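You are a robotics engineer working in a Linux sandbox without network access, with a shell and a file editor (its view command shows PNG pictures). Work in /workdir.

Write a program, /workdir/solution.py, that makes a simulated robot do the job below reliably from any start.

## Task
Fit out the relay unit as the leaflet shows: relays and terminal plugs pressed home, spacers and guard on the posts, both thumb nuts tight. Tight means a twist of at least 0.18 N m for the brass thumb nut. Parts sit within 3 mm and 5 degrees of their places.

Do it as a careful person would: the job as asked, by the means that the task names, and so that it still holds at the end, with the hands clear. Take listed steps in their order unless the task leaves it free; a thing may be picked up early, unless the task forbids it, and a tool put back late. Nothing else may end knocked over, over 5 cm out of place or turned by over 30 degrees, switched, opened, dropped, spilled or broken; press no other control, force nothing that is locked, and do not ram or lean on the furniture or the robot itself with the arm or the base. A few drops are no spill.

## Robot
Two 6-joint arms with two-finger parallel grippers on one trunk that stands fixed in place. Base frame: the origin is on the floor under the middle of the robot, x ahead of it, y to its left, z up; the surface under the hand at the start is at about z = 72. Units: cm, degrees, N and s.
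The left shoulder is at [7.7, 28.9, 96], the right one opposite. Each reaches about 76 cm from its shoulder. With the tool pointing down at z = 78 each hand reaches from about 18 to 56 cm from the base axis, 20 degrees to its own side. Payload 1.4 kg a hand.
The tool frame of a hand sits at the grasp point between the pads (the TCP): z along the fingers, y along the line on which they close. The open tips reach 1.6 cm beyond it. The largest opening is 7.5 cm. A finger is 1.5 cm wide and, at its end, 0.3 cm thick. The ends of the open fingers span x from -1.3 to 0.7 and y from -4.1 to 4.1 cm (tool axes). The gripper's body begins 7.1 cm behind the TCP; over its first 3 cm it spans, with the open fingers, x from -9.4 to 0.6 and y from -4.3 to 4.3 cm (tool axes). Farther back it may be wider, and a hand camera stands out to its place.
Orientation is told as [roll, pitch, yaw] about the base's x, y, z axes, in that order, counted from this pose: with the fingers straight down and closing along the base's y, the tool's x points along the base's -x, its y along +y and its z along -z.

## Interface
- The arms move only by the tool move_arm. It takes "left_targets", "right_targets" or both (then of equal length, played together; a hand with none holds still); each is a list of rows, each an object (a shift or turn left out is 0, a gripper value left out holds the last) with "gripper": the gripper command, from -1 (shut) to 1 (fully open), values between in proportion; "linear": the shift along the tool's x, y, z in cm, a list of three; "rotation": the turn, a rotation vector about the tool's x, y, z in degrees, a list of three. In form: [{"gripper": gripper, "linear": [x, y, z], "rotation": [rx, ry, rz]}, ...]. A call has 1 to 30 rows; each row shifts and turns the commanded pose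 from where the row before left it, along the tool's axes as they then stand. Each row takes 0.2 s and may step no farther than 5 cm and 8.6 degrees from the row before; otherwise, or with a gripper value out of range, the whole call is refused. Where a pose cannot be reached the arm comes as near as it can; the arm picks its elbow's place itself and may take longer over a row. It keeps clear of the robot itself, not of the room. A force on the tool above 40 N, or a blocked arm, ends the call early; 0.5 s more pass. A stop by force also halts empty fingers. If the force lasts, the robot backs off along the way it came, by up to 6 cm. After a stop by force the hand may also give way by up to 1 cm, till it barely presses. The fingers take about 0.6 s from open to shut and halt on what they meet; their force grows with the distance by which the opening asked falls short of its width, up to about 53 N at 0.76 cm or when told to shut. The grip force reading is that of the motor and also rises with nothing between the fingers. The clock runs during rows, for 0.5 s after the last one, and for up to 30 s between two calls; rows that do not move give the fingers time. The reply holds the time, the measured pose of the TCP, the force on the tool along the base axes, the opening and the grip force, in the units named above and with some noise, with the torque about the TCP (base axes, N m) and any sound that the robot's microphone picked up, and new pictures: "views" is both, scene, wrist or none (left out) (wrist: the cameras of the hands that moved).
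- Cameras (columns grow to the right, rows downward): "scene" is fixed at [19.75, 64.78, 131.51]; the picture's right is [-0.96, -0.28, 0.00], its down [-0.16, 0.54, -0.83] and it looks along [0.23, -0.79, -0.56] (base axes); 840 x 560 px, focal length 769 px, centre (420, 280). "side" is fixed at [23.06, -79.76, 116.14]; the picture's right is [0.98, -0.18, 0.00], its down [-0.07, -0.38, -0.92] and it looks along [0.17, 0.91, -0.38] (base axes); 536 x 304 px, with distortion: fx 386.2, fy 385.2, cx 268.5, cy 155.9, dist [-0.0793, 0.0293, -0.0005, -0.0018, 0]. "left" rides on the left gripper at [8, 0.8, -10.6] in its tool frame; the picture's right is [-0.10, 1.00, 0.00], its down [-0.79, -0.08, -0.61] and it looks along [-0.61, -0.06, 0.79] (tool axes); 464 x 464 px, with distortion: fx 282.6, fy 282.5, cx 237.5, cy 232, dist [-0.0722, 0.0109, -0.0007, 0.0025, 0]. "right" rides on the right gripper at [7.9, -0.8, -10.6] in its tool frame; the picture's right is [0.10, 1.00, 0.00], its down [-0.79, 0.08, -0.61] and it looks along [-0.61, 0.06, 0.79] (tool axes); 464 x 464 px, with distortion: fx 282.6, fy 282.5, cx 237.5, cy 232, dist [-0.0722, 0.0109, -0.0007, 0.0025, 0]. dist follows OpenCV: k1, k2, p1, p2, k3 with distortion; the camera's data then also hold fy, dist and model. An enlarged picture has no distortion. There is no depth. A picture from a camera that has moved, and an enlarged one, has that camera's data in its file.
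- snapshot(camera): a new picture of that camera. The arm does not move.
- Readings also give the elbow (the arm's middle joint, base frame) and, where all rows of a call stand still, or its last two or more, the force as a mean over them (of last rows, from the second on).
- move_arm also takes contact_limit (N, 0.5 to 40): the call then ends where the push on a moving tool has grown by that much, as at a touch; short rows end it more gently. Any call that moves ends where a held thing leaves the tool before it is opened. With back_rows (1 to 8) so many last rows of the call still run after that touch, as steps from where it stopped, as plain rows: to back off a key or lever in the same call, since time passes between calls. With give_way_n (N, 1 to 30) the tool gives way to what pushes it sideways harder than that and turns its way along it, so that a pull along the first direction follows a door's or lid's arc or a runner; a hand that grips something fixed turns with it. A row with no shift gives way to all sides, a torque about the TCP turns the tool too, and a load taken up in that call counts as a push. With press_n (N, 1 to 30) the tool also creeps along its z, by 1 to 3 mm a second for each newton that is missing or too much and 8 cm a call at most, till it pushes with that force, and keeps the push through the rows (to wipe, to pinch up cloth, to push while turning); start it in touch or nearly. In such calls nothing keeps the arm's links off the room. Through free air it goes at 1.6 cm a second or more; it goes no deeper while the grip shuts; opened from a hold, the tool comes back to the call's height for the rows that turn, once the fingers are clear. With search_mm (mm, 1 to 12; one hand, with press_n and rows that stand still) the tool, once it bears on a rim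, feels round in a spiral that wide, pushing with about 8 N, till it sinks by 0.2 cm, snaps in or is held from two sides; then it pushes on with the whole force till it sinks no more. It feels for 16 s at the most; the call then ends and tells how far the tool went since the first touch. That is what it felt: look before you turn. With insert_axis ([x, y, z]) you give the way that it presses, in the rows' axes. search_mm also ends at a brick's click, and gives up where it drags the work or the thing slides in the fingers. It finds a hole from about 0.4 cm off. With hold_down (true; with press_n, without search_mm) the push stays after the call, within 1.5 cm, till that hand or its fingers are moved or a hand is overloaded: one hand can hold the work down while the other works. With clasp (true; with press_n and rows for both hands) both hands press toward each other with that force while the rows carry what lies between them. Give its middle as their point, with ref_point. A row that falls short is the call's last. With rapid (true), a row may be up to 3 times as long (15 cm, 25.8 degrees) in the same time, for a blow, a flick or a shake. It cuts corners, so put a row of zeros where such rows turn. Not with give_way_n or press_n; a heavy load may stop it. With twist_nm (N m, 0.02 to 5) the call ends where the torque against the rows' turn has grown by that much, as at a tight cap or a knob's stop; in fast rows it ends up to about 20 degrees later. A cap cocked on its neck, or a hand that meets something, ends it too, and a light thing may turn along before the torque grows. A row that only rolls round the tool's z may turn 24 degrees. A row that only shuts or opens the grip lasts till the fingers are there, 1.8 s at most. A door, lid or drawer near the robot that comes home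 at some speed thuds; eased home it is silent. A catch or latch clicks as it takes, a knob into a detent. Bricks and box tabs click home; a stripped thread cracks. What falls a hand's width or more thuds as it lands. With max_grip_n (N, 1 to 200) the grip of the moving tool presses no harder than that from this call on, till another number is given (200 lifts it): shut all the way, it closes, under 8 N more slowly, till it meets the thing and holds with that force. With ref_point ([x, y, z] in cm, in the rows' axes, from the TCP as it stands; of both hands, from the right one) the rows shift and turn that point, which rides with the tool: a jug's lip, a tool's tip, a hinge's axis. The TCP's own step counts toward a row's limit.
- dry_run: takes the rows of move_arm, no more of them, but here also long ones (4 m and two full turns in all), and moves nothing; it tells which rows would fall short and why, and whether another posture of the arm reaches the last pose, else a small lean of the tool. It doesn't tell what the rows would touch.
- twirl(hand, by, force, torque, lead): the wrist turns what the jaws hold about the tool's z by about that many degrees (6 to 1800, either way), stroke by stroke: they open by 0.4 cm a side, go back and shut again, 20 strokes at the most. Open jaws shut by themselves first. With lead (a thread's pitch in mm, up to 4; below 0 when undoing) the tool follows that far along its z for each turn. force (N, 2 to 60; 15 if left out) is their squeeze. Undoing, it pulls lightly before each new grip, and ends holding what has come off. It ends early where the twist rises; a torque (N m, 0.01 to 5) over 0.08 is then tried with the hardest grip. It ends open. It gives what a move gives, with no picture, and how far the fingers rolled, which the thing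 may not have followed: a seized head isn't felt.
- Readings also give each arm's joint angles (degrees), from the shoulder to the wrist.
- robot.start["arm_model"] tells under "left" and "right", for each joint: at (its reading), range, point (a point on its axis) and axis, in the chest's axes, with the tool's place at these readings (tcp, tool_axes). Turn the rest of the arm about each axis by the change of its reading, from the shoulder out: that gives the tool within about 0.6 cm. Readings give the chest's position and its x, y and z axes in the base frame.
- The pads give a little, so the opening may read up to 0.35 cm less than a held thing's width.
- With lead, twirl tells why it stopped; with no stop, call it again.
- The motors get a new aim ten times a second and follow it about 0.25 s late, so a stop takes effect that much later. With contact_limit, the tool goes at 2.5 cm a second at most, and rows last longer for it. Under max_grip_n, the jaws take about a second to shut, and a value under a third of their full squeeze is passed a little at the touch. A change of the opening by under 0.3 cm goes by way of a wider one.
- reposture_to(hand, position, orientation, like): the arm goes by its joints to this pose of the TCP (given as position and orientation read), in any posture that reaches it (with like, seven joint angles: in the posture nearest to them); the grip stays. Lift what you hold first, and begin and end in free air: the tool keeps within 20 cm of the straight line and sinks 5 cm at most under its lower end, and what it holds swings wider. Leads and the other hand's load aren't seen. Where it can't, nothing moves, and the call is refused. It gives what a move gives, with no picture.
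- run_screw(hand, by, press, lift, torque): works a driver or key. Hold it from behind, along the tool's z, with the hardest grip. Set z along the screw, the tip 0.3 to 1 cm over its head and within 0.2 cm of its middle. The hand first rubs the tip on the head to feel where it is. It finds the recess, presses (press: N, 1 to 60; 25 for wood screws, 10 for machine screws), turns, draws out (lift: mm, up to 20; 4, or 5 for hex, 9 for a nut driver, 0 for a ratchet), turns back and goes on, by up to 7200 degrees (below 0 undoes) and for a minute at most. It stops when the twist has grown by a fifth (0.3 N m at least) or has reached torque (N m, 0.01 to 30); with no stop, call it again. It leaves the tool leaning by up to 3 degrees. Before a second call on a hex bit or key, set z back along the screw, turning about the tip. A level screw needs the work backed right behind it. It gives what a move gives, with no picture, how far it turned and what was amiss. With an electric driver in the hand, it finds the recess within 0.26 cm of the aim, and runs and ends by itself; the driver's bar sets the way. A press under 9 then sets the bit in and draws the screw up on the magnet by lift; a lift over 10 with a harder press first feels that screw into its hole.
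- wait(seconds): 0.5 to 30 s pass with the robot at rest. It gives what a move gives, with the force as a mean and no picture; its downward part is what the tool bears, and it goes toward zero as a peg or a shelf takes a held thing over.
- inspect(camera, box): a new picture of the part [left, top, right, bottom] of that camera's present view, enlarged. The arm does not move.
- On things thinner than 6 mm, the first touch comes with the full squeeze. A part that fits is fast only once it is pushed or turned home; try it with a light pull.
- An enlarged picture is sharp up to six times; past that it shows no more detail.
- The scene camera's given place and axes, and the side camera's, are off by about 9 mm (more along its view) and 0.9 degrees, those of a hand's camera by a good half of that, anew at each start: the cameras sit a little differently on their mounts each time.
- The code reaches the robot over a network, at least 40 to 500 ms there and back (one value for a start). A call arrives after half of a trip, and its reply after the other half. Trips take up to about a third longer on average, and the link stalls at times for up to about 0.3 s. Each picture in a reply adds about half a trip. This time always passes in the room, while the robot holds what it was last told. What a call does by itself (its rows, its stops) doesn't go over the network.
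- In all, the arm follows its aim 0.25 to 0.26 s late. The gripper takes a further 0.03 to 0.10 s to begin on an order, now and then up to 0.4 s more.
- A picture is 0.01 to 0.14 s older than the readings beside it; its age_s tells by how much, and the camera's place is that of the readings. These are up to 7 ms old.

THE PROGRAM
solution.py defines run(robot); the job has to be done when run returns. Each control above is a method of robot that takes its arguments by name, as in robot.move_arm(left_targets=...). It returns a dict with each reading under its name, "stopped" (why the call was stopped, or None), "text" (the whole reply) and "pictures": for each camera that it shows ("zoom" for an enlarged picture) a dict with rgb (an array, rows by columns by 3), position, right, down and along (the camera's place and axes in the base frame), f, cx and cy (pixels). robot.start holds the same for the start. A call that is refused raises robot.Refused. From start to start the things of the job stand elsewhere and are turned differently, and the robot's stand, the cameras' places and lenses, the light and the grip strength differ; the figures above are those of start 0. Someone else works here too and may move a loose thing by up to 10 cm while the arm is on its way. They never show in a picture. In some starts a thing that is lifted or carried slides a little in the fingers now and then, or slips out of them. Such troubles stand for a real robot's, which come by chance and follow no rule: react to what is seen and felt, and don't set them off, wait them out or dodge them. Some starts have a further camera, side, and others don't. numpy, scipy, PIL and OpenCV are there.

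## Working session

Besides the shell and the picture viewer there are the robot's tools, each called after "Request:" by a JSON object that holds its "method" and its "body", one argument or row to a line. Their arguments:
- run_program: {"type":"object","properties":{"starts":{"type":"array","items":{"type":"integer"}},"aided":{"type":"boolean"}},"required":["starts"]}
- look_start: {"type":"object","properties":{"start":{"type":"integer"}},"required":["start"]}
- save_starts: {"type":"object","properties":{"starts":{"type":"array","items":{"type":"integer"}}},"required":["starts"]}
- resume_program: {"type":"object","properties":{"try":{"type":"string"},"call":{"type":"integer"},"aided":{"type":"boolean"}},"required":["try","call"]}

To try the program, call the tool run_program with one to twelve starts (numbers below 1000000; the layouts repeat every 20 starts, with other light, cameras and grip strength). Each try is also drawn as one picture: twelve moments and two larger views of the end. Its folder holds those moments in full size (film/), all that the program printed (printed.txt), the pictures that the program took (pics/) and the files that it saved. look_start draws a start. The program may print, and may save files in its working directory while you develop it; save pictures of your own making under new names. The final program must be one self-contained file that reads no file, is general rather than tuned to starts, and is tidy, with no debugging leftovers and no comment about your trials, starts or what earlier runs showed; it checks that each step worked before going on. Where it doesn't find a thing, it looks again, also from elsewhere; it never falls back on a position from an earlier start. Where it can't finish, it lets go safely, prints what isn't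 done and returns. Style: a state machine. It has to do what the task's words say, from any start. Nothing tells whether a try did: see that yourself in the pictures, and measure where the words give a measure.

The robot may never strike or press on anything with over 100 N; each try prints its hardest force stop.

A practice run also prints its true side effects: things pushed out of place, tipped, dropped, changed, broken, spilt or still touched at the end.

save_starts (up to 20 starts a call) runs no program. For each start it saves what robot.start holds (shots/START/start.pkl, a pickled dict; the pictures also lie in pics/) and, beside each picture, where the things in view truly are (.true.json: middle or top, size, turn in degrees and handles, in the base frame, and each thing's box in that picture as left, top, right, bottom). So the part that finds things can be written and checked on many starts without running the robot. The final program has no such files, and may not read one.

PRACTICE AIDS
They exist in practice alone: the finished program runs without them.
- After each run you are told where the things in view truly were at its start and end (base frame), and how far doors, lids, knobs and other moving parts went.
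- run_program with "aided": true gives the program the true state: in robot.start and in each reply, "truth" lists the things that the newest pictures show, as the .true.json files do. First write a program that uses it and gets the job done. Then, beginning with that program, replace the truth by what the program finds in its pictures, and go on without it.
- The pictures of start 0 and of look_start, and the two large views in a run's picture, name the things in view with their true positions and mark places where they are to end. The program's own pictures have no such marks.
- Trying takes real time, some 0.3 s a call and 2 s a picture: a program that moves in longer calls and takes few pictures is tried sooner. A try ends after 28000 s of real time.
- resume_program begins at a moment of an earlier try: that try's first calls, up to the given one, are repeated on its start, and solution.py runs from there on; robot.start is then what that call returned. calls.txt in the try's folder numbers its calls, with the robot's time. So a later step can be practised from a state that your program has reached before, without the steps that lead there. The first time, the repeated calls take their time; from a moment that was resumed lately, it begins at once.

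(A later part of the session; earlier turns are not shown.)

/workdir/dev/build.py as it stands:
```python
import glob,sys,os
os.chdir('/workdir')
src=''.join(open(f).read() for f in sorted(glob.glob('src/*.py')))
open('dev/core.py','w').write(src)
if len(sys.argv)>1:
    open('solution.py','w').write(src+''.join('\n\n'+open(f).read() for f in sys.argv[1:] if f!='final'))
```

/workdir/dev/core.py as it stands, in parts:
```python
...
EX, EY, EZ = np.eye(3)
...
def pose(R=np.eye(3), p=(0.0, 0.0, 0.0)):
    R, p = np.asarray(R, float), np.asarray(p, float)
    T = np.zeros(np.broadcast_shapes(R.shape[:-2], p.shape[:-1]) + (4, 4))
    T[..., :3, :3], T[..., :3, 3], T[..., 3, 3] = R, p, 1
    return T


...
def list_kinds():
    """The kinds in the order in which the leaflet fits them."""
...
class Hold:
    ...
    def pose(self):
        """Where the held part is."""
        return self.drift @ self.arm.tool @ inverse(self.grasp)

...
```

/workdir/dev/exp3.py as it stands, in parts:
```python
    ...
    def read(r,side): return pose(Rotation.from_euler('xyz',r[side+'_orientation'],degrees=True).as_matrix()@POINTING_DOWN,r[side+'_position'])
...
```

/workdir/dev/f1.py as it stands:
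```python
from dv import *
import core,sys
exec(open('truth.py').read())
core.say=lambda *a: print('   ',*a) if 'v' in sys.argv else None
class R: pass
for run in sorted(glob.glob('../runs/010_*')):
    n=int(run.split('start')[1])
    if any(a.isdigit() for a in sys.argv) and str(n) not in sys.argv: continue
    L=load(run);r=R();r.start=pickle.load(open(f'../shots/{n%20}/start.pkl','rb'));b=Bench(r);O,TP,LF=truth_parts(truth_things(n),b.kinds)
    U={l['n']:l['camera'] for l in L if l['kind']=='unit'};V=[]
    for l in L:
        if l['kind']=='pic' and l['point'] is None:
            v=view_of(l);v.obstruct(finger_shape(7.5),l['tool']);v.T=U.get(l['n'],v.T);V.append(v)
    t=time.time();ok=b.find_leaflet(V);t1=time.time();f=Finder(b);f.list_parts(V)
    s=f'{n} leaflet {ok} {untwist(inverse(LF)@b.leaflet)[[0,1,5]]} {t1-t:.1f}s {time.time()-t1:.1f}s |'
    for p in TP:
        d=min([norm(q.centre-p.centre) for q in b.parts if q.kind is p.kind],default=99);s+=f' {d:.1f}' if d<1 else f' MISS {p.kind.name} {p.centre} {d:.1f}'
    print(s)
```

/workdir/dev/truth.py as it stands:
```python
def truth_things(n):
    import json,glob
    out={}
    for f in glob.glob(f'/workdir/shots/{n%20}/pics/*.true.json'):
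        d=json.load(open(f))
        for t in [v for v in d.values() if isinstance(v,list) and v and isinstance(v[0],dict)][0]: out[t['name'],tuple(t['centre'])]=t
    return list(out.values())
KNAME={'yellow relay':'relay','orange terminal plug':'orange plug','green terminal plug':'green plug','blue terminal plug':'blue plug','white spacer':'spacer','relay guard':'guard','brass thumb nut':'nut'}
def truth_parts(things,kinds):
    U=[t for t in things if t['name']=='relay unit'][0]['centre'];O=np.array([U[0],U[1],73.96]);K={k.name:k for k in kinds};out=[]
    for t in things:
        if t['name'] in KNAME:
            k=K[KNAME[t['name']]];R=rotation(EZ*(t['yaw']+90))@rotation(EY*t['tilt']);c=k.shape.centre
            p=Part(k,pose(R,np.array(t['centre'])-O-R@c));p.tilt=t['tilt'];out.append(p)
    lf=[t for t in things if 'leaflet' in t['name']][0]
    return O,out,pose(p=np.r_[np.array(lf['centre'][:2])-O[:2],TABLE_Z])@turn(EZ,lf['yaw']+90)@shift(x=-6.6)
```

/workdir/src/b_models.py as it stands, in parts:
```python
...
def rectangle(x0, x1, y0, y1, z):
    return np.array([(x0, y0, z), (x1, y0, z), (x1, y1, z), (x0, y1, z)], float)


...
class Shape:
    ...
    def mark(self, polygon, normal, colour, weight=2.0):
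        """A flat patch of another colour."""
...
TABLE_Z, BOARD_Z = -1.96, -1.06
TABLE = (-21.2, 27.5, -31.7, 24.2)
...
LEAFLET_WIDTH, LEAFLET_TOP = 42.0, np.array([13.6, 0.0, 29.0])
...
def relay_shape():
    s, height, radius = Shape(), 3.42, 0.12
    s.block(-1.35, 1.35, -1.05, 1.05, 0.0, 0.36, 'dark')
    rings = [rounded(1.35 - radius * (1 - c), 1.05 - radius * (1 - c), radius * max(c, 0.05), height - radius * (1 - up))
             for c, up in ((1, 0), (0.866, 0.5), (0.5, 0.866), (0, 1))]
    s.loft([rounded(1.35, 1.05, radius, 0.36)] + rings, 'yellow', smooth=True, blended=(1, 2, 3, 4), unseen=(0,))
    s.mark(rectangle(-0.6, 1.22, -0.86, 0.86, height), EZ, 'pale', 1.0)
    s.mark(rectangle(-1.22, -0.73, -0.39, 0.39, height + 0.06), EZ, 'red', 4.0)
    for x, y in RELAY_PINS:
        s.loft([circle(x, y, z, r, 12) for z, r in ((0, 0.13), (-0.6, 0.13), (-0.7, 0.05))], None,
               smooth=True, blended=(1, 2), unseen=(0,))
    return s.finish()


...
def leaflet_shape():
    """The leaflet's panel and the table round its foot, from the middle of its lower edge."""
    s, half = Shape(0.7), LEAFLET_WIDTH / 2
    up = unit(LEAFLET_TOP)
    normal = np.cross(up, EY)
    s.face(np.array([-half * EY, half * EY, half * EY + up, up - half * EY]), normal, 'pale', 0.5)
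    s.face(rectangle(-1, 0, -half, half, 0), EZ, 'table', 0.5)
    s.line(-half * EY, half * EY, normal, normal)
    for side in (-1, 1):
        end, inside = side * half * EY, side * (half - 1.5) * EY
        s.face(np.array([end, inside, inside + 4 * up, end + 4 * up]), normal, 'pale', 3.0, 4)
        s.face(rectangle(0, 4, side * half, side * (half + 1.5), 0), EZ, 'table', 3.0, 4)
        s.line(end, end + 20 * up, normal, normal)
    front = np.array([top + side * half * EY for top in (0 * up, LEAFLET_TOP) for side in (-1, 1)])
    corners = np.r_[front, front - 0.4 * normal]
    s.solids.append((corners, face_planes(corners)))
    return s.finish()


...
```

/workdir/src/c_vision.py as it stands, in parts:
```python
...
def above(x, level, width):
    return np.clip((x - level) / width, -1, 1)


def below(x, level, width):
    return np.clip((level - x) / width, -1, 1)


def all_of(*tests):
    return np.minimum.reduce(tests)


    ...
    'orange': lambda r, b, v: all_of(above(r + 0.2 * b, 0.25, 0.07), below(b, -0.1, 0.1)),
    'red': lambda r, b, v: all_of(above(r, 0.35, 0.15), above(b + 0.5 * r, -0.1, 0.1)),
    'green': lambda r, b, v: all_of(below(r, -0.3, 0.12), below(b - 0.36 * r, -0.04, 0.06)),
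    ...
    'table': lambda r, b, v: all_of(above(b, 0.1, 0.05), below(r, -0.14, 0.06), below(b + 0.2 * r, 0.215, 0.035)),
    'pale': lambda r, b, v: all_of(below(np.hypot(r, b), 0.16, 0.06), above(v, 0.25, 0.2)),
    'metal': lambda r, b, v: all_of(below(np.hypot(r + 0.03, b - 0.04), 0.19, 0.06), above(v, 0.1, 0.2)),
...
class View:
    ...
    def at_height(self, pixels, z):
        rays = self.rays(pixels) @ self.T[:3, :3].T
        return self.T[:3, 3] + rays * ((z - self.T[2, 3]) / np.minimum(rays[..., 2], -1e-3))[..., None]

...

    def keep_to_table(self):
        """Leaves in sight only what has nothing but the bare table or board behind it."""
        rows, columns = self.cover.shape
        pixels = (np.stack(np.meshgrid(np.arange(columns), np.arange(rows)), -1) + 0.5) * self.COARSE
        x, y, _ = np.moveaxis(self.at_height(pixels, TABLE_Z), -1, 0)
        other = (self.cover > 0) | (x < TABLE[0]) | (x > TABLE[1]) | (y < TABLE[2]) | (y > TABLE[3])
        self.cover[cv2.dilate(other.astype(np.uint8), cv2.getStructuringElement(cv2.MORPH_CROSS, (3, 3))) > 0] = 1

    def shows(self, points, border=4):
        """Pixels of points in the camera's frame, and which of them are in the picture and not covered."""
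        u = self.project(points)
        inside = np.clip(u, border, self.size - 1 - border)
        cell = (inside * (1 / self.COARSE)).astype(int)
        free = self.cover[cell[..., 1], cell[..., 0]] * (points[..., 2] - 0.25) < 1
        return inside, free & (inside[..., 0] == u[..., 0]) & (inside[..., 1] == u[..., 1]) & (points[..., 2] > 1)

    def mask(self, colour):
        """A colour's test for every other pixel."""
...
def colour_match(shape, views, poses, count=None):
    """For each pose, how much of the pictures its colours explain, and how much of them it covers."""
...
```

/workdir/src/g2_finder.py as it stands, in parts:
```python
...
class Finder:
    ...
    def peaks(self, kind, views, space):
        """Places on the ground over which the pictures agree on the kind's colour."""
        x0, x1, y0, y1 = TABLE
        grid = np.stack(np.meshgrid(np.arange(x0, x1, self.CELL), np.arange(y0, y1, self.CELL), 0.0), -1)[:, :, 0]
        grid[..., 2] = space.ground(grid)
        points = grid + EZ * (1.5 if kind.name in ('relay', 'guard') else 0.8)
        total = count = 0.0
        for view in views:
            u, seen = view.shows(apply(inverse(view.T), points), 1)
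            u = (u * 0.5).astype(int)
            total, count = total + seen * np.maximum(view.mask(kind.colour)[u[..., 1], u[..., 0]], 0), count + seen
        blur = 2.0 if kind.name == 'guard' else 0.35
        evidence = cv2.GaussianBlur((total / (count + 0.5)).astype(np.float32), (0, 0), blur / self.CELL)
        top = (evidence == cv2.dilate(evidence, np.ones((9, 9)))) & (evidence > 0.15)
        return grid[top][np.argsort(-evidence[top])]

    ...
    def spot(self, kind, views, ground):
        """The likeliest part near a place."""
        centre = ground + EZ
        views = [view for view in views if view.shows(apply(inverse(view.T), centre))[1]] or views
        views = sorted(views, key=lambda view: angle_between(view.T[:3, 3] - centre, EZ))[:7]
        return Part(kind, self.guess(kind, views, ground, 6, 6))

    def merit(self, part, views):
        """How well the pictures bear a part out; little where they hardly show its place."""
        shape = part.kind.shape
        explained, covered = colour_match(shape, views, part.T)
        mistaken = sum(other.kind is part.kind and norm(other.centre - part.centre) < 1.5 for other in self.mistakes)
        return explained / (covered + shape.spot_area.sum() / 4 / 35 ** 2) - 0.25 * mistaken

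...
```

```bash
cd /workdir; python3 - <<'EOF'
p='src/c_vision.py';s=open(p).read()
s=s.replace("'pale': lambda r, b, v: all_of(below(np.hypot(r, b), 0.16, 0.06), above(v, 0.25, 0.2))","'pale': lambda r, b, v: all_of(below(np.hypot(r, b), 0.2, 0.06), above(v, 0.22, 0.2))")
a=s.index('    def keep_to_table');b=s.index('    def shows(')
s=s[:a]+'''    def keep_to_table(self):
        """Leaves out what is seen against known things, and takes no grey seen against the floor for a part."""
        self.cover[cv2.dilate((self.cover > 0).astype(np.uint8), np.ones((3, 3))) > 0] = 1
        rows, columns = self.mask('pale').shape
        x, y, _ = np.moveaxis(self.at_height(np.stack(np.meshgrid(np.arange(columns), np.arange(rows)), -1) * 2, TABLE_Z), -1, 0)
        floor = (x < TABLE[0]) | (x > TABLE[1]) | (y < TABLE[2]) | (y > TABLE[3])
        for colour in ('pale', 'metal'):
            self.mask(colour)[floor] = np.minimum(self.mask(colour)[floor], 0)

'''+s[b:]
open(p,'w').write(s)
p='src/b_models.py';s=open(p).read()
s=s.replace('''    front = np.array([top + side * half * EY for top in (0 * up, LEAFLET_TOP) for side in (-1, 1)])
    corners = np.r_[front, front - 0.4 * normal]
''','''    corners = np.array([edge + side * half * EY for edge in (0 * up, LEAFLET_TOP, 15 * EX) for side in (-1, 1)])
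''')
open(p,'w').write(s)
p='src/g2_finder.py';s=open(p).read()
s=s.replace('''        explained, covered = colour_match(shape, views, part.T)
        mistaken''','''        nudges = np.array([(x, y, 0) for x in (-0.3, 0, 0.3) for y in (-0.3, 0, 0.3)])
        matches = np.array([colour_match(shape, [view], pose(p=nudges @ view.T[:3, :3].T) @ part.T, 400) for view in views])
        explained, covered = matches[:, 0].max(1).sum(), matches[:, 1].mean(1).sum()
        mistaken''')
open(p,'w').write(s)
EOF
cd dev; python3 build.py; python3 f1.py;for n in 100 103 105 110 112 114; do python3 f1.py $n v | grep -E "relay|spacer|nut"; done
```

```text
100 leaflet True [-0.02 0.07 0.07] 0.7s 4.9s | 0.2 0.1 0.2 0.2 MISS relay [-8.10 21.60 0.14] 10.9 0.2 0.1 0.4 0.6 0.2 0.1
101 leaflet True [-0.12 0.03 0.09] 0.7s 4.1s | 0.3 0.4 0.8 0.1 0.1 0.3 0.4 0.7 0.3 0.3 0.2
103 leaflet True [-0.04 -0.35 -0.21] 0.6s 4.0s | 0.4 MISS spacer [-0.90 15.90 1.34] 17.3 0.4 0.3 0.1 0.3 0.3 0.1 0.9 0.1 0.4
104 leaflet True [-0.00 0.03 0.35] 0.7s 3.8s | 0.1 0.2 0.2 0.3 0.5 0.2 0.2 1.0 0.4 0.2 0.2
105 leaflet True [-0.03 0.14 0.11] 0.7s 4.4s | 0.1 0.3 0.1 0.3 0.3 0.2 0.2 0.2 0.2 0.2 0.3
107 leaflet True [-0.03 0.11 0.11] 0.7s 4.2s | 0.5 0.2 0.3 0.5 0.2 MISS relay [-5.50 23.40 -0.66] 1.3 0.1 0.2 0.3 0.1 0.2
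108 leaflet True [0.08 -0.29 0.33] 0.3s 2.4s | 0.1 0.8 0.3 0.2 0.1 0.1 0.1 1.0 0.5 0.5 0.2
109 leaflet True [0.03 -0.05 0.30] 0.6s 4.2s | 0.1 0.2 0.3 0.1 0.1 0.6 0.1 0.3 0.4 0.4 0.2
110 leaflet True [0.07 -0.40 0.54] 0.7s 4.0s | 0.1 0.1 0.1 0.2 0.1 0.3 0.1 0.8 0.1 0.2 0.2
111 leaflet True [-0.01 0.17 0.14] 0.7s 3.7s | MISS spacer [14.60 21.60 0.44] 1.1 0.1 0.3 0.3 0.3 0.4 0.2 0.3 0.5 0.4 0.1
112 leaflet True [0.02 -0.29 0.30] 0.7s 4.2s | 0.1 0.7 0.6 0.2 0.3 0.4 0.2 0.5 0.3 0.2 0.2
114 leaflet True [0.09 0.21 0.05] 0.7s 4.4s | 0.1 0.1 0.5 0.2 0.1 MISS relay [-10.90 7.60 1.04] 2.0 0.2 0.5 0.2 MISS nut [-18.50 -10.00 -1.36] 19.1 0.1
    spots relay 0.27 [1.20 -17.30 0.90] 0.13 [-10.00 10.90 0.90] -0.05 [-8.00 21.60 -0.30] -0.23 [-12.80 3.50 -0.10] -0.21 [-7.20 -21.80 -0.20]
    spots relay 0.13 [-10.00 10.90 0.90] -0.05 [-8.00 21.60 -0.30] -0.23 [-12.80 3.50 -0.10] -0.21 [-7.20 -21.80 -0.20]
    spots relay -0.05 [-8.00 21.60 -0.30] -0.23 [-12.80 3.50 -0.10] -0.21 [-7.20 -21.80 -0.20]
    spots nut 0.70 [-5.70 -22.00 -0.40] 0.78 [-13.00 3.70 -0.40] 0.45 [-8.60 21.20 -0.60]
    spots nut 0.70 [-5.70 -22.00 -0.40] 0.45 [-8.60 21.20 -0.60]
    spots spacer 0.62 [-19.90 4.20 -1.30] 0.56 [8.80 18.20 0.50] 0.39 [25.60 20.60 -1.00] 0.20 [-7.90 21.90 0.20] 0.11 [12.70 24.60 -1.50] 0.05 [11.00 24.40 0.30] 0.02 [23.80 -32.60 -1.30] -0.25 [-16.80 19.00 1.10]
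    spots spacer 0.56 [8.80 18.20 0.50] 0.39 [25.60 20.60 -1.00] 0.20 [-7.90 21.90 0.20] 0.11 [12.70 24.60 -1.50] 0.05 [11.00 24.40 0.30] 0.02 [23.80 -32.60 -1.30] -0.25 [-16.80 19.00 1.10]
100 leaflet True [-0.02 0.07 0.07] 0.7s 4.9s | 0.2 0.1 0.2 0.2 MISS relay [-8.10 21.60 0.14] 10.9 0.2 0.1 0.4 0.6 0.2 0.1
    spots relay 0.22 [4.20 -15.50 0.80] 0.29 [-2.60 -16.10 1.00] 0.38 [11.70 15.80 -0.70] -0.35 [-12.00 -1.90 -0.50] -0.10 [-4.30 -26.80 -1.20]
    spots relay 0.22 [4.20 -15.50 0.80] 0.29 [-2.60 -16.10 1.00] -0.35 [-12.00 -1.90 -0.50] -0.10 [-4.30 -26.80 -1.20]
    spots relay 0.22 [4.20 -15.50 0.80] -0.35 [-12.00 -1.90 -0.50] -0.10 [-4.30 -26.80 -1.20]
    spots nut 0.67 [-11.70 -2.30 -0.10] 0.57 [-4.20 -27.00 -1.40]
    spots nut 0.57 [-4.20 -27.00 -1.40]
    spots spacer 0.57 [25.90 17.20 -1.30] 0.57 [-0.80 16.00 1.30] 0.59 [-18.20 14.40 0.80] 0.03 [0.50 20.00 0.00] 0.09 [22.00 23.50 0.30] 0.06 [15.50 24.30 0.40] 0.01 [17.80 24.20 0.40] 0.05 [12.80 24.20 0.40]
    spots spacer 0.57 [25.90 17.20 -1.30] 0.57 [-0.80 16.00 1.30] 0.03 [0.50 20.00 0.00] 0.09 [22.00 23.50 0.30] 0.06 [15.50 24.30 0.40] 0.01 [17.80 24.20 0.40] 0.05 [12.80 24.20 0.40]
103 leaflet True [-0.04 -0.35 -0.21] 0.7s 4.2s | 0.4 MISS spacer [-0.90 15.90 1.34] 17.3 0.4 0.3 0.1 0.3 0.3 0.1 0.9 0.1 0.4
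    spots relay 0.55 [8.50 10.40 0.10] 0.27 [2.70 16.70 0.80] 0.15 [-2.60 22.00 0.00] -0.19 [-0.20 -15.80 -0.10] -0.25 [-3.20 14.70 0.10] 0.00 [12.00 17.30 -0.70]
    spots relay 0.27 [2.70 16.70 0.80] 0.15 [-2.60 22.00 0.00] -0.19 [-0.20 -15.80 -0.10] -0.25 [-3.20 14.70 0.10] 0.00 [12.00 17.30 -0.70]
    spots relay 0.15 [-2.60 22.00 0.00] -0.19 [-0.20 -15.80 -0.10] -0.25 [-3.20 14.70 0.10] 0.00 [12.00 17.30 -0.70]
    spots nut 0.79 [-3.10 14.60 -0.30] 0.73 [0.40 -15.50 -0.40]
    spots nut 0.73 [0.40 -15.50 -0.40]
    spots spacer 0.55 [3.20 21.10 0.30] 0.13 [26.20 23.30 0.70] 0.72 [-10.90 4.90 1.40] 0.13 [26.20 20.60 0.70] 0.02 [16.90 -31.70 0.70] 0.04 [20.00 24.30 0.30] 0.04 [14.10 24.00 0.50] -0.08 [-16.70 19.20 1.10]
    spots spacer 0.55 [3.20 21.10 0.30] 0.13 [26.20 23.30 0.70] 0.13 [26.20 20.60 0.70] 0.02 [16.90 -31.70 0.70] 0.04 [20.00 24.30 0.30] 0.04 [14.10 24.00 0.50] -0.08 [-16.70 19.20 1.10]
    spots relay 0.49 [-1.60 22.00 -1.00] 0.50 [-8.80 3.00 0.90] -0.19 [-5.40 14.80 -0.00] 0.15 [-16.00 18.90 0.90] -0.20 [-18.40 5.90 -1.00] -0.47 [-17.80 23.10 0.00]
    spots relay 0.49 [-1.60 22.00 -1.00] -0.19 [-5.40 14.80 -0.00] 0.15 [-16.00 18.90 0.90] -0.20 [-18.40 5.90 -1.00] -0.47 [-17.80 23.10 0.00]
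    spots relay -0.16 [-5.40 14.80 -0.00] 0.15 [-16.00 18.90 0.90] -0.20 [-18.40 5.90 -1.00] -0.47 [-17.80 23.10 0.00]
    spots nut 0.76 [-4.80 14.70 -0.40] 0.48 [-18.60 7.20 -1.20]
    spots nut 0.48 [-18.60 7.20 -1.20]
    spots spacer 0.42 [25.90 18.10 -1.20] 0.42 [25.70 19.70 -1.10] 0.14 [26.30 -30.80 0.50] 0.49 [-13.40 3.30 1.40] 0.48 [-8.50 9.60 1.40] 0.17 [26.60 23.60 0.40] 0.42 [-8.60 9.60 1.50] 0.06 [17.70 24.60 0.20]
    spots spacer 0.42 [25.90 18.10 -1.20] 0.42 [25.70 19.70 -1.10] 0.14 [26.30 -30.80 0.50] 0.48 [-8.50 9.60 1.40] 0.17 [26.60 23.60 0.40] 0.42 [-8.60 9.60 1.50] 0.06 [17.70 24.60 0.20]
    spots relay 0.26 [5.40 15.50 1.10] 0.36 [-0.60 15.30 0.80] 0.45 [-0.10 -13.60 0.90] -0.19 [-2.70 -26.90 -1.10] -0.25 [8.00 18.80 -0.60] -0.48 [-18.30 5.30 -1.10]
    spots relay 0.26 [5.40 15.50 1.10] 0.36 [-0.60 15.30 0.80] -0.19 [-2.70 -26.90 -1.10] -0.25 [8.00 18.80 -0.60] -0.48 [-18.30 5.30 -1.10]
    spots relay 0.27 [5.40 15.50 1.10] -0.19 [-2.70 -26.90 -1.10] -0.25 [8.00 18.80 -0.60] -0.48 [-18.30 5.30 -1.10]
    spots nut 0.55 [-2.30 -27.80 -1.30] 0.18 [-18.20 5.40 -1.30]
    spots nut 0.18 [-18.20 5.40 -1.30]
    spots spacer 0.54 [25.60 19.70 -1.20] 0.54 [25.40 18.50 -1.10] 0.65 [-18.00 18.20 1.10] 0.57 [-11.20 6.00 1.50] 0.09 [26.00 -31.20 0.70] -0.44 [-7.70 -8.30 1.60] 0.17 [19.20 24.40 -1.50] 0.07 [21.60 23.90 0.40]
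    spots spacer 0.54 [25.60 19.70 -1.20] 0.54 [25.40 18.50 -1.10] 0.57 [-11.20 6.00 1.50] 0.09 [26.00 -31.20 0.70] -0.44 [-7.70 -8.30 1.60] 0.17 [19.20 24.40 -1.50] 0.07 [21.60 23.90 0.40]
    spots relay 0.11 [-12.40 8.70 0.20] 0.21 [-9.60 22.80 0.10] -0.42 [2.70 -19.50 -0.60] 0.13 [-17.90 22.40 0.10] -0.13 [-18.40 -9.00 -1.10]
    spots relay 0.11 [-12.40 8.70 0.20] -0.42 [2.70 -19.50 -0.60] 0.13 [-17.90 22.40 0.10] -0.13 [-18.40 -9.00 -1.10]
    spots relay 0.11 [-12.40 8.70 0.20] -0.42 [2.70 -19.50 -0.60] -0.13 [-18.40 -9.00 -1.10]
    spots nut 0.62 [2.60 -20.40 -0.60] 0.61 [-18.30 -9.90 -1.20] 0.65 [-10.30 7.10 0.40]
    spots nut 0.62 [2.60 -20.40 -0.60] 0.61 [-18.30 -9.90 -1.20]
    spots spacer 0.39 [26.00 20.70 -1.40] 0.64 [-1.40 15.60 1.40] 0.67 [-9.90 15.70 1.30] 0.10 [26.30 -31.40 0.60] 0.13 [24.10 23.80 -1.00] -0.14 [0.10 19.60 0.10] 0.10 [12.90 24.40 -1.50] 0.09 [7.60 24.30 0.40]
    spots spacer 0.39 [26.00 20.70 -1.40] 0.64 [-1.40 15.60 1.40] 0.10 [26.30 -31.40 0.60] 0.13 [24.10 23.80 -1.00] -0.14 [0.10 19.60 0.10] 0.10 [12.90 24.40 -1.50] 0.09 [7.60 24.30 0.40]
114 leaflet True [0.09 0.21 0.05] 1.1s 4.6s | 0.1 0.1 0.5 0.2 0.1 MISS relay [-10.90 7.60 1.04] 2.0 0.2 0.5 0.2 MISS nut [-18.50 -10.00 -1.36] 19.1 0.1
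```

```bash
cd /workdir; python3 - <<'EOF'
p='src/c_vision.py';s=open(p).read()
s=s.replace("'red': lambda r, b, v: all_of(above(r, 0.35, 0.15), above(b + 0.5 * r, -0.1, 0.1)),","'red': lambda r, b, v: all_of(above(r, 0.28, 0.12), above(b + 0.5 * r, -0.35, 0.1)),")
open(p,'w').write(s)
p='src/b_models.py';s=open(p).read()
s=s.replace("""    s.mark(rectangle(-0.6, 1.22, -0.86, 0.86, height), EZ, 'pale', 1.0)
    s.mark(rectangle(-1.22, -0.73, -0.39, 0.39, height + 0.06), EZ, 'red', 4.0)
""","""    s.spots = [spot for spot in s.spots if spot[0][2] < height - radius]
    s.mark(rectangle(-0.6, 1.22, -0.86, 0.86, height), EZ, 'pale', 1.3)
    s.mark(rectangle(-1.22, -0.73, -0.39, 0.39, height + 0.06), EZ, 'red', 4.0)
""")
open(p,'w').write(s)
p='src/g2_finder.py';s=open(p).read()
s=s.replace("""        x0, x1, y0, y1 = TABLE
        grid = np.stack(np.meshgrid(np.arange(x0, x1, self.CELL)""","""        x0, x1, y0, y1 = TABLE
        x1 = min(x1, self.bench.leaflet[0, 3] + 9)
        grid = np.stack(np.meshgrid(np.arange(x0, x1, self.CELL)""")
open(p,'w').write(s)
EOF
cd dev; python3 build.py; python3 f1.py;for n in 100 103 105 110 112 114; do python3 f1.py $n v | grep -E "relay|spacer|nut" | awk '!s[$2]++'; done; python3 - <<'EOF'
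from dv import *
exec(open('truth.py').read())
K=list_kinds();P=np.array([p.centre for n in range(20) for p in truth_parts(truth_things(n),K)[1]]);print(P.min(0),P.max(0));print(P[np.argsort(-P[:,0])[:10]])
EOF
```

```text
100 leaflet True [-0.02 0.07 0.07] 0.8s 4.8s | 0.2 0.1 0.2 0.2 0.3 0.2 0.1 0.4 0.6 0.2 0.1
101 leaflet True [-0.12 0.03 0.09] 0.7s 4.3s | 0.3 0.4 0.8 0.3 0.2 0.3 0.4 0.7 0.3 0.3 0.2
103 leaflet True [-0.04 -0.35 -0.21] 0.8s 4.4s | 0.4 0.1 0.4 0.5 0.2 0.3 0.3 0.1 0.9 0.1 0.4
104 leaflet True [-0.00 0.03 0.35] 0.7s 4.3s | 0.1 0.2 0.2 0.6 0.3 0.2 0.2 1.0 0.4 0.2 0.2
105 leaflet True [-0.03 0.14 0.11] 0.7s 4.8s | 0.1 0.3 0.1 0.2 0.2 0.3 0.2 0.2 0.2 0.2 0.3
107 leaflet True [-0.03 0.11 0.11] 0.7s 4.7s | 0.5 0.2 0.3 0.5 0.3 1.0 0.1 0.2 0.3 0.1 0.2
108 leaflet True [0.08 -0.29 0.33] 0.3s 2.6s | 0.1 0.8 0.3 0.2 0.2 0.2 0.1 1.0 0.5 0.5 0.2
109 leaflet True [0.03 -0.05 0.30] 0.7s 4.3s | 0.1 0.2 0.3 0.2 0.1 0.3 0.1 0.3 0.4 0.4 0.2
110 leaflet True [0.07 -0.40 0.54] 0.7s 4.5s | 0.1 0.1 0.1 0.4 0.3 0.1 0.1 0.8 0.1 0.2 0.2
111 leaflet True [-0.01 0.17 0.14] 0.7s 4.2s | MISS spacer [14.60 21.60 0.44] 1.1 0.1 0.3 0.1 0.3 0.6 0.2 0.3 0.5 0.4 0.1
112 leaflet True [0.02 -0.29 0.30] 0.7s 4.6s | 0.1 0.7 0.6 0.2 0.1 0.2 0.2 0.5 0.3 0.2 0.2
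114 leaflet True [0.09 0.21 0.05] 0.8s 4.9s | 0.1 0.1 0.5 0.2 0.0 MISS relay [-10.90 7.60 1.04] 2.1 0.2 0.5 0.2 MISS nut [-18.50 -10.00 -1.36] 19.7 0.1
    spots relay 0.41 [1.20 -17.30 0.80] 0.33 [-10.10 10.80 1.00] 0.19 [-8.20 21.40 -0.10] -0.27 [-12.50 3.60 -0.40] -0.20 [-5.10 -21.30 0.00]
    spots nut 0.70 [-5.70 -22.00 -0.40] 0.78 [-13.00 3.70 -0.40]
    spots spacer 0.62 [-19.90 4.20 -1.30] 0.56 [8.80 18.20 0.50] 0.11 [12.70 24.60 -1.50] 0.05 [11.00 24.40 0.30] -0.25 [-16.80 19.00 1.10] 0.02 [16.60 -31.90 0.60] 0.04 [6.90 24.50 0.40] 0.06 [20.70 24.60 -1.40]
    spots relay 0.30 [4.40 -15.30 0.90] 0.48 [-2.40 -16.00 0.80] 0.38 [11.80 15.90 -0.90] -0.26 [-11.70 -1.30 -0.60] -0.11 [-4.00 -26.50 -1.40]
    spots nut 0.67 [-11.70 -2.30 -0.10] 0.57 [-4.20 -27.00 -1.40]
    spots spacer 0.57 [-0.80 16.00 1.30] 0.59 [-18.20 14.40 0.80] 0.03 [0.50 20.00 0.00] 0.07 [15.40 24.30 0.40] 0.09 [18.10 24.20 -1.30] 0.05 [12.80 24.20 0.40] 0.04 [10.90 24.30 0.40] 0.07 [7.50 24.30 0.40]
    spots relay 0.56 [8.80 10.40 -0.10] 0.48 [2.80 16.70 0.90] 0.35 [-2.60 22.10 0.00] -0.12 [-0.40 -16.30 -0.30] -0.27 [-3.00 14.70 0.30] -0.10 [11.70 17.50 -0.20]
    spots nut 0.79 [-3.10 14.60 -0.30] 0.73 [0.40 -15.50 -0.40]
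    spots spacer 0.57 [3.20 21.10 0.30] 0.72 [-10.90 4.90 1.40] 0.02 [16.90 -31.70 0.70] 0.11 [20.90 23.60 0.30] -0.08 [-16.70 19.20 1.10] 0.03 [14.70 24.20 0.40] 0.00 [20.50 -27.80 0.50] 0.02 [-4.00 24.30 -1.10]
    spots relay 0.53 [-1.40 22.10 -0.90] 0.63 [-9.00 2.80 0.90] -0.21 [-5.70 14.20 -0.00] 0.37 [-16.00 18.90 0.70] -0.18 [-18.40 6.40 -1.20] -0.18 [-19.00 24.50 -0.20]
    spots nut 0.76 [-4.80 14.70 -0.40] 0.48 [-18.60 7.20 -1.20]
    spots spacer 0.49 [-13.40 3.30 1.40] 0.47 [-8.50 9.60 1.40] 0.42 [-8.60 9.60 1.50] 0.06 [17.70 24.60 0.20] 0.04 [11.70 24.20 0.50] -0.03 [18.80 22.90 0.90] 0.04 [6.50 24.40 0.50]
    spots relay 0.42 [5.80 15.30 0.80] 0.51 [-0.50 15.30 1.00] 0.66 [-0.10 -13.50 1.00] -0.28 [-2.20 -27.40 -1.20] -0.24 [8.30 19.20 -1.40] -0.42 [-18.00 4.30 -0.90]
    spots nut 0.55 [-2.30 -27.80 -1.30] 0.18 [-18.20 5.40 -1.30]
    spots spacer 0.65 [-18.00 18.20 1.10] 0.57 [-11.20 6.00 1.50] -0.43 [-7.70 -8.30 1.60] 0.05 [21.50 23.90 0.60] 0.16 [19.20 24.40 -1.50] 0.05 [15.90 24.20 0.40] 0.14 [13.30 24.30 -1.30] 0.08 [-10.50 24.60 -1.50]
    spots relay 0.19 [-12.70 8.10 0.10] 0.40 [-9.70 22.70 0.10] -0.34 [3.40 -20.00 -0.20] 0.35 [-17.90 22.30 0.10] -0.13 [-18.40 -9.10 -1.40]
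    spots nut 0.62 [2.60 -20.40 -0.60] 0.61 [-18.30 -9.90 -1.20] 0.72 [-10.10 7.70 0.00]
    spots spacer 0.64 [-1.40 15.60 1.40] 0.67 [-9.90 15.70 1.30] -0.14 [0.10 19.60 0.10] 0.10 [12.90 24.40 -1.50] 0.09 [7.60 24.30 0.40] 0.09 [18.80 24.40 -1.40] 0.02 [-4.70 24.60 0.50] 0.02 [5.30 25.50 -1.20]
114 leaflet True [0.09 0.21 0.05] 0.7s 4.5s | 0.1 0.1 0.5 0.2 0.0 MISS relay [-10.90 7.60 1.04] 2.1 0.2 0.5 0.2 MISS nut [-18.50 -10.00 -1.36] 19.7 0.1
[-20.10 -29.30 -1.36] [15.50 23.40 1.34]
[[15.50 -25.30 -1.36]
 [14.60 21.60 0.44]
 [13.60 19.80 0.44]
 [11.40 15.90 -0.66]
 [11.10 20.80 0.44]
 [9.70 -27.80 -1.36]
 [9.60 15.40 -0.66]
 [9.10 16.10 -0.66]
 [9.00 15.50 -0.66]
 [8.90 2.20 -0.96]]
```

```bash
cd /workdir; cat dev/exp5.py; cat dev/exp4.py; grep -v "^pic\|lower" runs/013_start13/out.txt | cut -c1-210 | head -90
```

```text
def down_axis(arm): return (arm.kinematics.tool(arm.q)[:3,:3].T@-EZ).tolist()
def approach(h,S,off=(0,0,0)):
    e=h.kind.entry;h.carry(shift(z=e+0.5)@S);h.lower(S,[e+1.0]);h.measure(S);h.lower(S,[e+.7,e+.45]);h.measure(S);h.lower(shift(*off)@S,[e+.35,e+.25])
def run(robot):
    n=int(os.getcwd().split('start')[-1]);robot=begin(robot)
    b=Bench(robot);kinds=list_kinds();O,b.parts,b.leaflet=truth_parts(truth_things(n),kinds)
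    for arm in b.arms[::-1]: b.park(arm)
    for arm in b.arms: b.calibrate(arm)
    offs=[[(0.2,0,0),(0,-.3,0),(0,0,0)],[(-.15,.15,0),(0,0,0)],[(0,0,0)],[(0,0,0)]]
    for k in kinds[4:]:
      for seat in k.seats:
        for p in [p for p in b.parts if p.kind is k and p.seat is None and p.tilt==0]:
            pl=Planner(b,p,[seat]);g=pl.first_grasp()
            if g and pl.destination(*g)[1]: break
        else: continue
        checkpoint(robot,(b,kinds),k.name)
        if k.name=='nut': return
        arm=g[0];S=pl.destination(*g)[0];say('\n====',k.name,arm.side,'width',g[2],'tool at seat',rotation_vector(S@g[1]@pose(POINTING_DOWN)))
        h=Hold(b,arm,p,g[1],g[2]);h.pick();e=k.entry
        for i,off in enumerate(offs.pop(0)):
            if i: arm.move(shift(z=e+1-untwist(inverse(S)@h.pose)[2])@arm.tool,0.8)
            approach(h,S,off);say('OFFSET',off,untwist(inverse(S)@h.pose));scene(b,arm,S[:3,3]+EZ*e,9 if k.name=='guard' else 3.5)
            if k.name=='guard': checkpoint(robot,(b,kinds,h,S),'guard hover')
            t=arm.reply['clock'];arm.send([{}]*5,press_n=6,insert_axis=down_axis(arm),search_mm=4);say('SEARCH %.1fs'%(arm.reply['clock']-t),untwist(inverse(S)@h.pose),st(arm))
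            h.measure(S);say('seen',untwist(inverse(S)@h.pose));scene(b,arm,S[:3,3]+EZ*e,9 if k.name=='guard' else 3.5)
        arm.grip(h.width+0.9);arm.move(shift(z=5)@arm.tool);h.look(S[:3,3]+EZ,6)
        p.T=p.seat=S
def run(robot):
    n=int(os.getcwd().split('start')[-1]);robot=begin(robot)
    b=Bench(robot);kinds=list_kinds();O,b.parts,b.leaflet=truth_parts(truth_things(n),kinds)
    for arm in b.arms[::-1]: b.park(arm)
    for arm in b.arms: b.calibrate(arm)
    for k in kinds[4:]:
      for seat in k.seats:
        for p in [p for p in b.parts if p.kind is k and p.seat is None and p.tilt==0]:
            pl=Planner(b,p,[seat]);g=pl.first_grasp()
            if g and pl.destination(*g)[1]: break
        else: continue
        checkpoint(robot,(b,kinds),k.name)
        arm=g[0];S=pl.destination(*g)[0];say('\n====',k.name,arm.side,'width',g[2],'tool at seat',rotation_vector(S@g[1]@pose(POINTING_DOWN)))
        h=Hold(b,arm,p,g[1],g[2]);h.pick();e=k.entry
        for attempt in range(3):
            h.carry(shift(z=e+0.5)@S);h.lower(S,[e+1.0]);h.measure(S);h.lower(S,[e+.7,e+.45]);h.measure(S);h.lower(S,[e+.25]);scene(b,arm,S[:3,3]+EZ*e)
            if k.name=='nut': checkpoint(robot,(b,kinds,h,S),'nut hover')
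            for z in(e-.2,e-.6,e-1.0):
                arm.move(shift(*h.trim)@h.tool_for(shift(z=z)@S),0.1,touching=True);say('down %.2f'%z,untwist(inverse(S)@h.pose),st(arm))
            h.measure(S);d=untwist(inverse(S)@h.pose);say('seen',d);scene(b,arm,S[:3,3]+EZ*e)
            if k.name=='nut': return
            if d[2]<e-0.5: break
        for z in np.linspace(e-1,-0.4,4)[1:]:
            arm.move(shift(*h.trim)@h.tool_for(shift(z=z)@S),0.3,touching=True);say('down %.2f'%z,untwist(inverse(S)@h.pose),st(arm))
        arm.grip(h.width+0.9);arm.move(shift(z=5)@arm.tool);h.look(S[:3,3]+EZ,6)
        p.T=p.seat=S
mount True [-0.25 -0.39 0.04 0.33 -0.25 -0.17] x [-0.22 0.67 0.22 2.53 1.87 0.47 -0.00 0.06 0.22 0.56 0.02 0.00 6.06 -2.77 -0.82 -0.10 -1.00 -0.18]
mount True [-0.31 -0.05 0.26 0.13 -0.08 0.24] x [-0.46 0.65 0.02 1.50 2.38 0.63 0.00 0.06 0.20 0.45 0.19 -0.00 5.41 -3.04 -0.75 -0.45 -0.76 -0.57]
checkpoint 31 spacer

==== spacer left width 1.4 tool at seat [-31.30 -31.30 -85.99]
at grasp [-0.04 0.05 -0.00 0.03 0.20 -0.16]
closed 1.32 1.4 27.5
in hand [-0.05 -0.02 0.07 -0.17 0.07 0.06] sup 0.60 match 0.60 pic 15
unit [0.02 -0.07 0.08] [-0.14 -0.17 -0.03] sup 0.94 seen 286
in hand [-0.07 0.01 0.13 0.09 0.63 -0.19] sup 0.59 match 0.56 pic 17
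unit [-0.10 -0.19 0.11] [-0.15 -0.18 -0.21] sup 0.93 seen 320
in hand [-0.15 -0.00 0.04 -0.11 2.40 -0.02] sup 0.66 match 0.55 pic 19
scene pic 20
down 6.40 [0.03 0.15 6.61 0.16 0.03 0.04] F [2.30 -1.80 2.20] M [0.11 0.02 0.05] w 1.32 
down 6.00 [0.07 0.12 6.57 0.09 -0.07 -0.03] F [-1.00 0.60 2.10] M [0.10 0.03 0.02] w 1.32 
down 5.60 [0.07 0.15 6.58 0.08 -0.17 -0.03] F [0.60 -0.30 3.30] M [0.15 0.06 0.03] w 1.32 
unit [-0.07 -0.17 0.15] [-0.19 -0.25 -0.09] sup 0.91 seen 317
in hand [-0.01 -0.00 0.06 -0.04 0.42 -0.04] sup 0.67 match 0.55 pic 22
seen [0.07 0.18 6.57 0.16 0.20 0.14]
scene pic 23
unit [-0.10 -0.20 0.17] [-0.19 -0.23 -0.15] sup 0.94 seen 283
in hand [-0.09 -0.00 0.01 -0.03 0.96 -0.06] sup 0.71 match 0.58 pic 25
unit [-0.06 -0.18 0.12] [-0.16 -0.21 -0.14] sup 0.93 seen 304
in hand [-0.03 -0.00 0.03 -0.07 0.58 -0.00] sup 0.64 match 0.54 pic 27
scene pic 28
down 6.40 [0.01 -0.01 6.59 -0.08 -0.05 0.14] F [1.80 -0.40 1.50] M [0.05 0.06 0.01] w 1.32 
down 6.00 [0.09 -0.05 6.58 -0.16 -0.36 -0.03] F [-0.90 1.70 2.10] M [0.07 0.07 -0.01] w 1.32 
down 5.60 [0.20 -0.12 6.49 -0.15 -0.35 -0.03] F [-6.80 6.00 3.30] M [0.10 0.13 -0.06] w 1.32 
unit [0.08 -0.04 0.21] [-0.22 -0.24 0.06] sup 0.92 seen 313
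in hand [-0.03 -0.01 0.03 -0.12 0.35 0.06] sup 0.63 match 0.48 pic 30
seen [0.08 0.01 6.58 0.02 -0.07 0.22]
scene pic 31
unit [0.00 -0.12 0.12] [-0.11 -0.26 -0.10] sup 0.95 seen 273
in hand [-0.02 -0.01 0.03 -0.11 0.55 0.06] sup 0.65 match 0.54 pic 33
unit [-0.08 -0.19 0.12] [-0.11 -0.16 -0.19] sup 0.93 seen 302
in hand [-0.02 -0.00 0.02 -0.02 0.32 -0.03] sup 0.63 match 0.51 pic 35
scene pic 36
down 6.40 [-0.06 0.03 6.60 0.02 0.40 -0.17] F [-0.60 0.60 1.10] M [0.08 0.00 0.00] w 1.32 
down 6.00 [0.01 0.03 6.57 -0.05 0.10 -0.13] F [1.60 -0.60 2.60] M [0.13 0.09 0.03] w 1.32 
down 5.60 [0.07 0.02 6.52 0.01 -0.00 -0.15] F [-0.30 0.20 4.30] M [0.16 0.04 0.04] w 1.32 
unit [-0.03 -0.12 0.18] [-0.20 -0.22 -0.05] sup 0.90 seen 315
in hand [-0.02 -0.00 0.02 -0.05 0.25 0.00] sup 0.64 match 0.55 pic 38
seen [0.02 0.07 6.57 0.10 0.16 0.02]
scene pic 39
down 3.60 [0.40 0.10 6.45 -0.45 -2.18 -0.10] F [-1.70 1.70 9.30] M [0.19 0.18 0.01] w 1.32 
down 1.60 [0.82 0.83 3.67 0.85 -2.50 -0.32] F [2.50 0.70 6.00] M [0.09 0.03 0.00] w 1.32 
down -0.40 [0.65 1.57 1.02 2.21 -2.15 0.24] F [1.80 1.40 1.60] M [-0.04 0.17 -0.04] w 1.32 
checkpoint 94 spacer

==== spacer left width 1.4 tool at seat [-15.69 -15.69 -89.00]
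at grasp [0.12 0.02 -0.00 0.01 -0.02 0.17]
closed 1.34 1.4 27.4
in hand [-0.01 0.00 0.03 0.25 -0.21 -0.02] sup 0.75 match 0.30 pic 42
unit [-0.03 0.03 0.02] [0.05 0.03 0.59] sup 0.74 seen 1213
in hand [-0.10 -0.00 0.12 0.14 0.91 0.03] sup 0.79 match 0.39 pic 44
unit [-0.05 0.02 0.03] [0.09 0.03 0.60] sup 0.78 seen 1217
in hand [-0.02 -0.00 0.02 0.04 0.06 -0.00] sup 0.75 match 0.44 pic 46
scene pic 47
down 6.40 [-0.10 0.07 6.39 -0.07 0.12 0.17] F [-1.40 0.50 0.90] M [0.06 0.04 0.01] w 1.32 
down 6.00 [-0.01 0.01 5.97 -0.06 0.13 0.17] F [0.40 0.30 1.20] M [0.03 0.06 0.01] w 1.32 
down 5.60 [-0.07 0.01 5.70 -0.06 0.13 0.17] F [0.20 -1.00 0.30] M [0.05 0.02 0.05] w 1.32 
unit [-0.09 0.01 0.04] [0.12 -0.07 0.72] sup 0.80 seen 1176
in hand [0.00 0.00 -0.01 0.03 0.03 0.03] sup 0.71 match 0.41 pic 49
seen [-0.04 0.02 5.72 -0.13 0.20 0.25]
scene pic 50
down 3.60 [-0.06 0.01 3.66 -0.02 0.13 0.31] F [-0.10 0.20 1.00] M [0.06 -0.01 0.00] w 1.32 
down 1.60 [-0.06 -0.01 1.65 -0.11 0.04 0.07] F [-4.80 1.50 1.60] M [0.03 0.07 0.09] w 1.32 
down -0.40 [-0.06 0.10 -0.08 -0.11 0.15 -0.10] F [-1.30 -0.10 2.30] M [0.04 0.02 0.01] w 1.32 
checkpoint 125 nut

==== nut right width 2.6 tool at seat [2.62 -19.89 14.85]
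at grasp [0.01 0.04 -0.08 -0.08 0.48 -0.05]
closed 2.35 2.6 27.5
in hand [-0.00 -0.00 -0.03 0.18 0.18 0.01] sup 0.52 match 0.73 pic 53
unit [0.16 0.20 0.10] [-0.03 -0.10 0.63] sup 0.92 seen 851
in hand [-0.07 0.01 0.08 0.06 0.05 0.08] sup 0.64 match 0.76 pic 55
unit [0.14 0.17 0.12] [-0.11 -0.15 0.67] sup 0.91 seen 822
in hand [-0.03 0.00 0.06 -0.21 -0.53 0.13] sup 0.59 match 0.78 pic 57
scene pic 58
checkpoint 145 nut hover
down 1.20 [0.07 0.01 1.25 0.06 0.26 0.14] F [-0.10 -0.30 -1.10] M [-0.02 0.03 0.03] w 2.35 
down 0.80 [0.00 -0.03 0.82 0.02 0.12 0.08] F [-1.50 -1.50 0.60] M [-0.01 0.01 0.01] w 2.35 
down 0.40 [0.10 0.00 0.60 0.06 0.05 0.11] F [-0.20 0.00 1.40] M [0.10 -0.06 0.04] w 2.35 
unit [0.17 0.10 0.12] [-0.15 -0.16 0.55] sup 0.90 seen 825
in hand [-0.01 0.00 0.04 0.07 -0.53 0.00] sup 0.56 match 0.79 pic 60
seen [0.07 -0.08 0.58 -0.46 -0.14 -0.03]
scene pic 61
```

```bash
cd /workdir; grep -v "^pic\|lower\|scene\|^unit\|in hand" runs/012_start2/out.txt | cut -c1-170 | head -70
```

```text
(no output)
```

```bash
cd /workdir; ls runs/012_start2 runs/011_start2; wc -l runs/01[12]*/{out,printed}.txt; cat runs/012_start19/out.txt runs/012_start2/printed.txt | grep -v "^pic\|lower\|scene\|^unit\|in hand"  | cut -c1-170 | head -70
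```

```text
runs/011_start2:
calls.txt
film
film.png
log.pkl
out.txt
pics
printed.txt
solution.py

runs/012_start2:
calls.txt
film
film.png
joint.pkl
log.pkl
out.txt
pics
printed.txt
solution.py
  263 runs/011_start0/out.txt
  209 runs/011_start2/out.txt
    0 runs/012_start19/out.txt
    0 runs/012_start2/out.txt
    0 runs/011_start0/printed.txt
    0 runs/011_start2/printed.txt
    0 runs/012_start19/printed.txt
    0 runs/012_start2/printed.txt
  472 total
```

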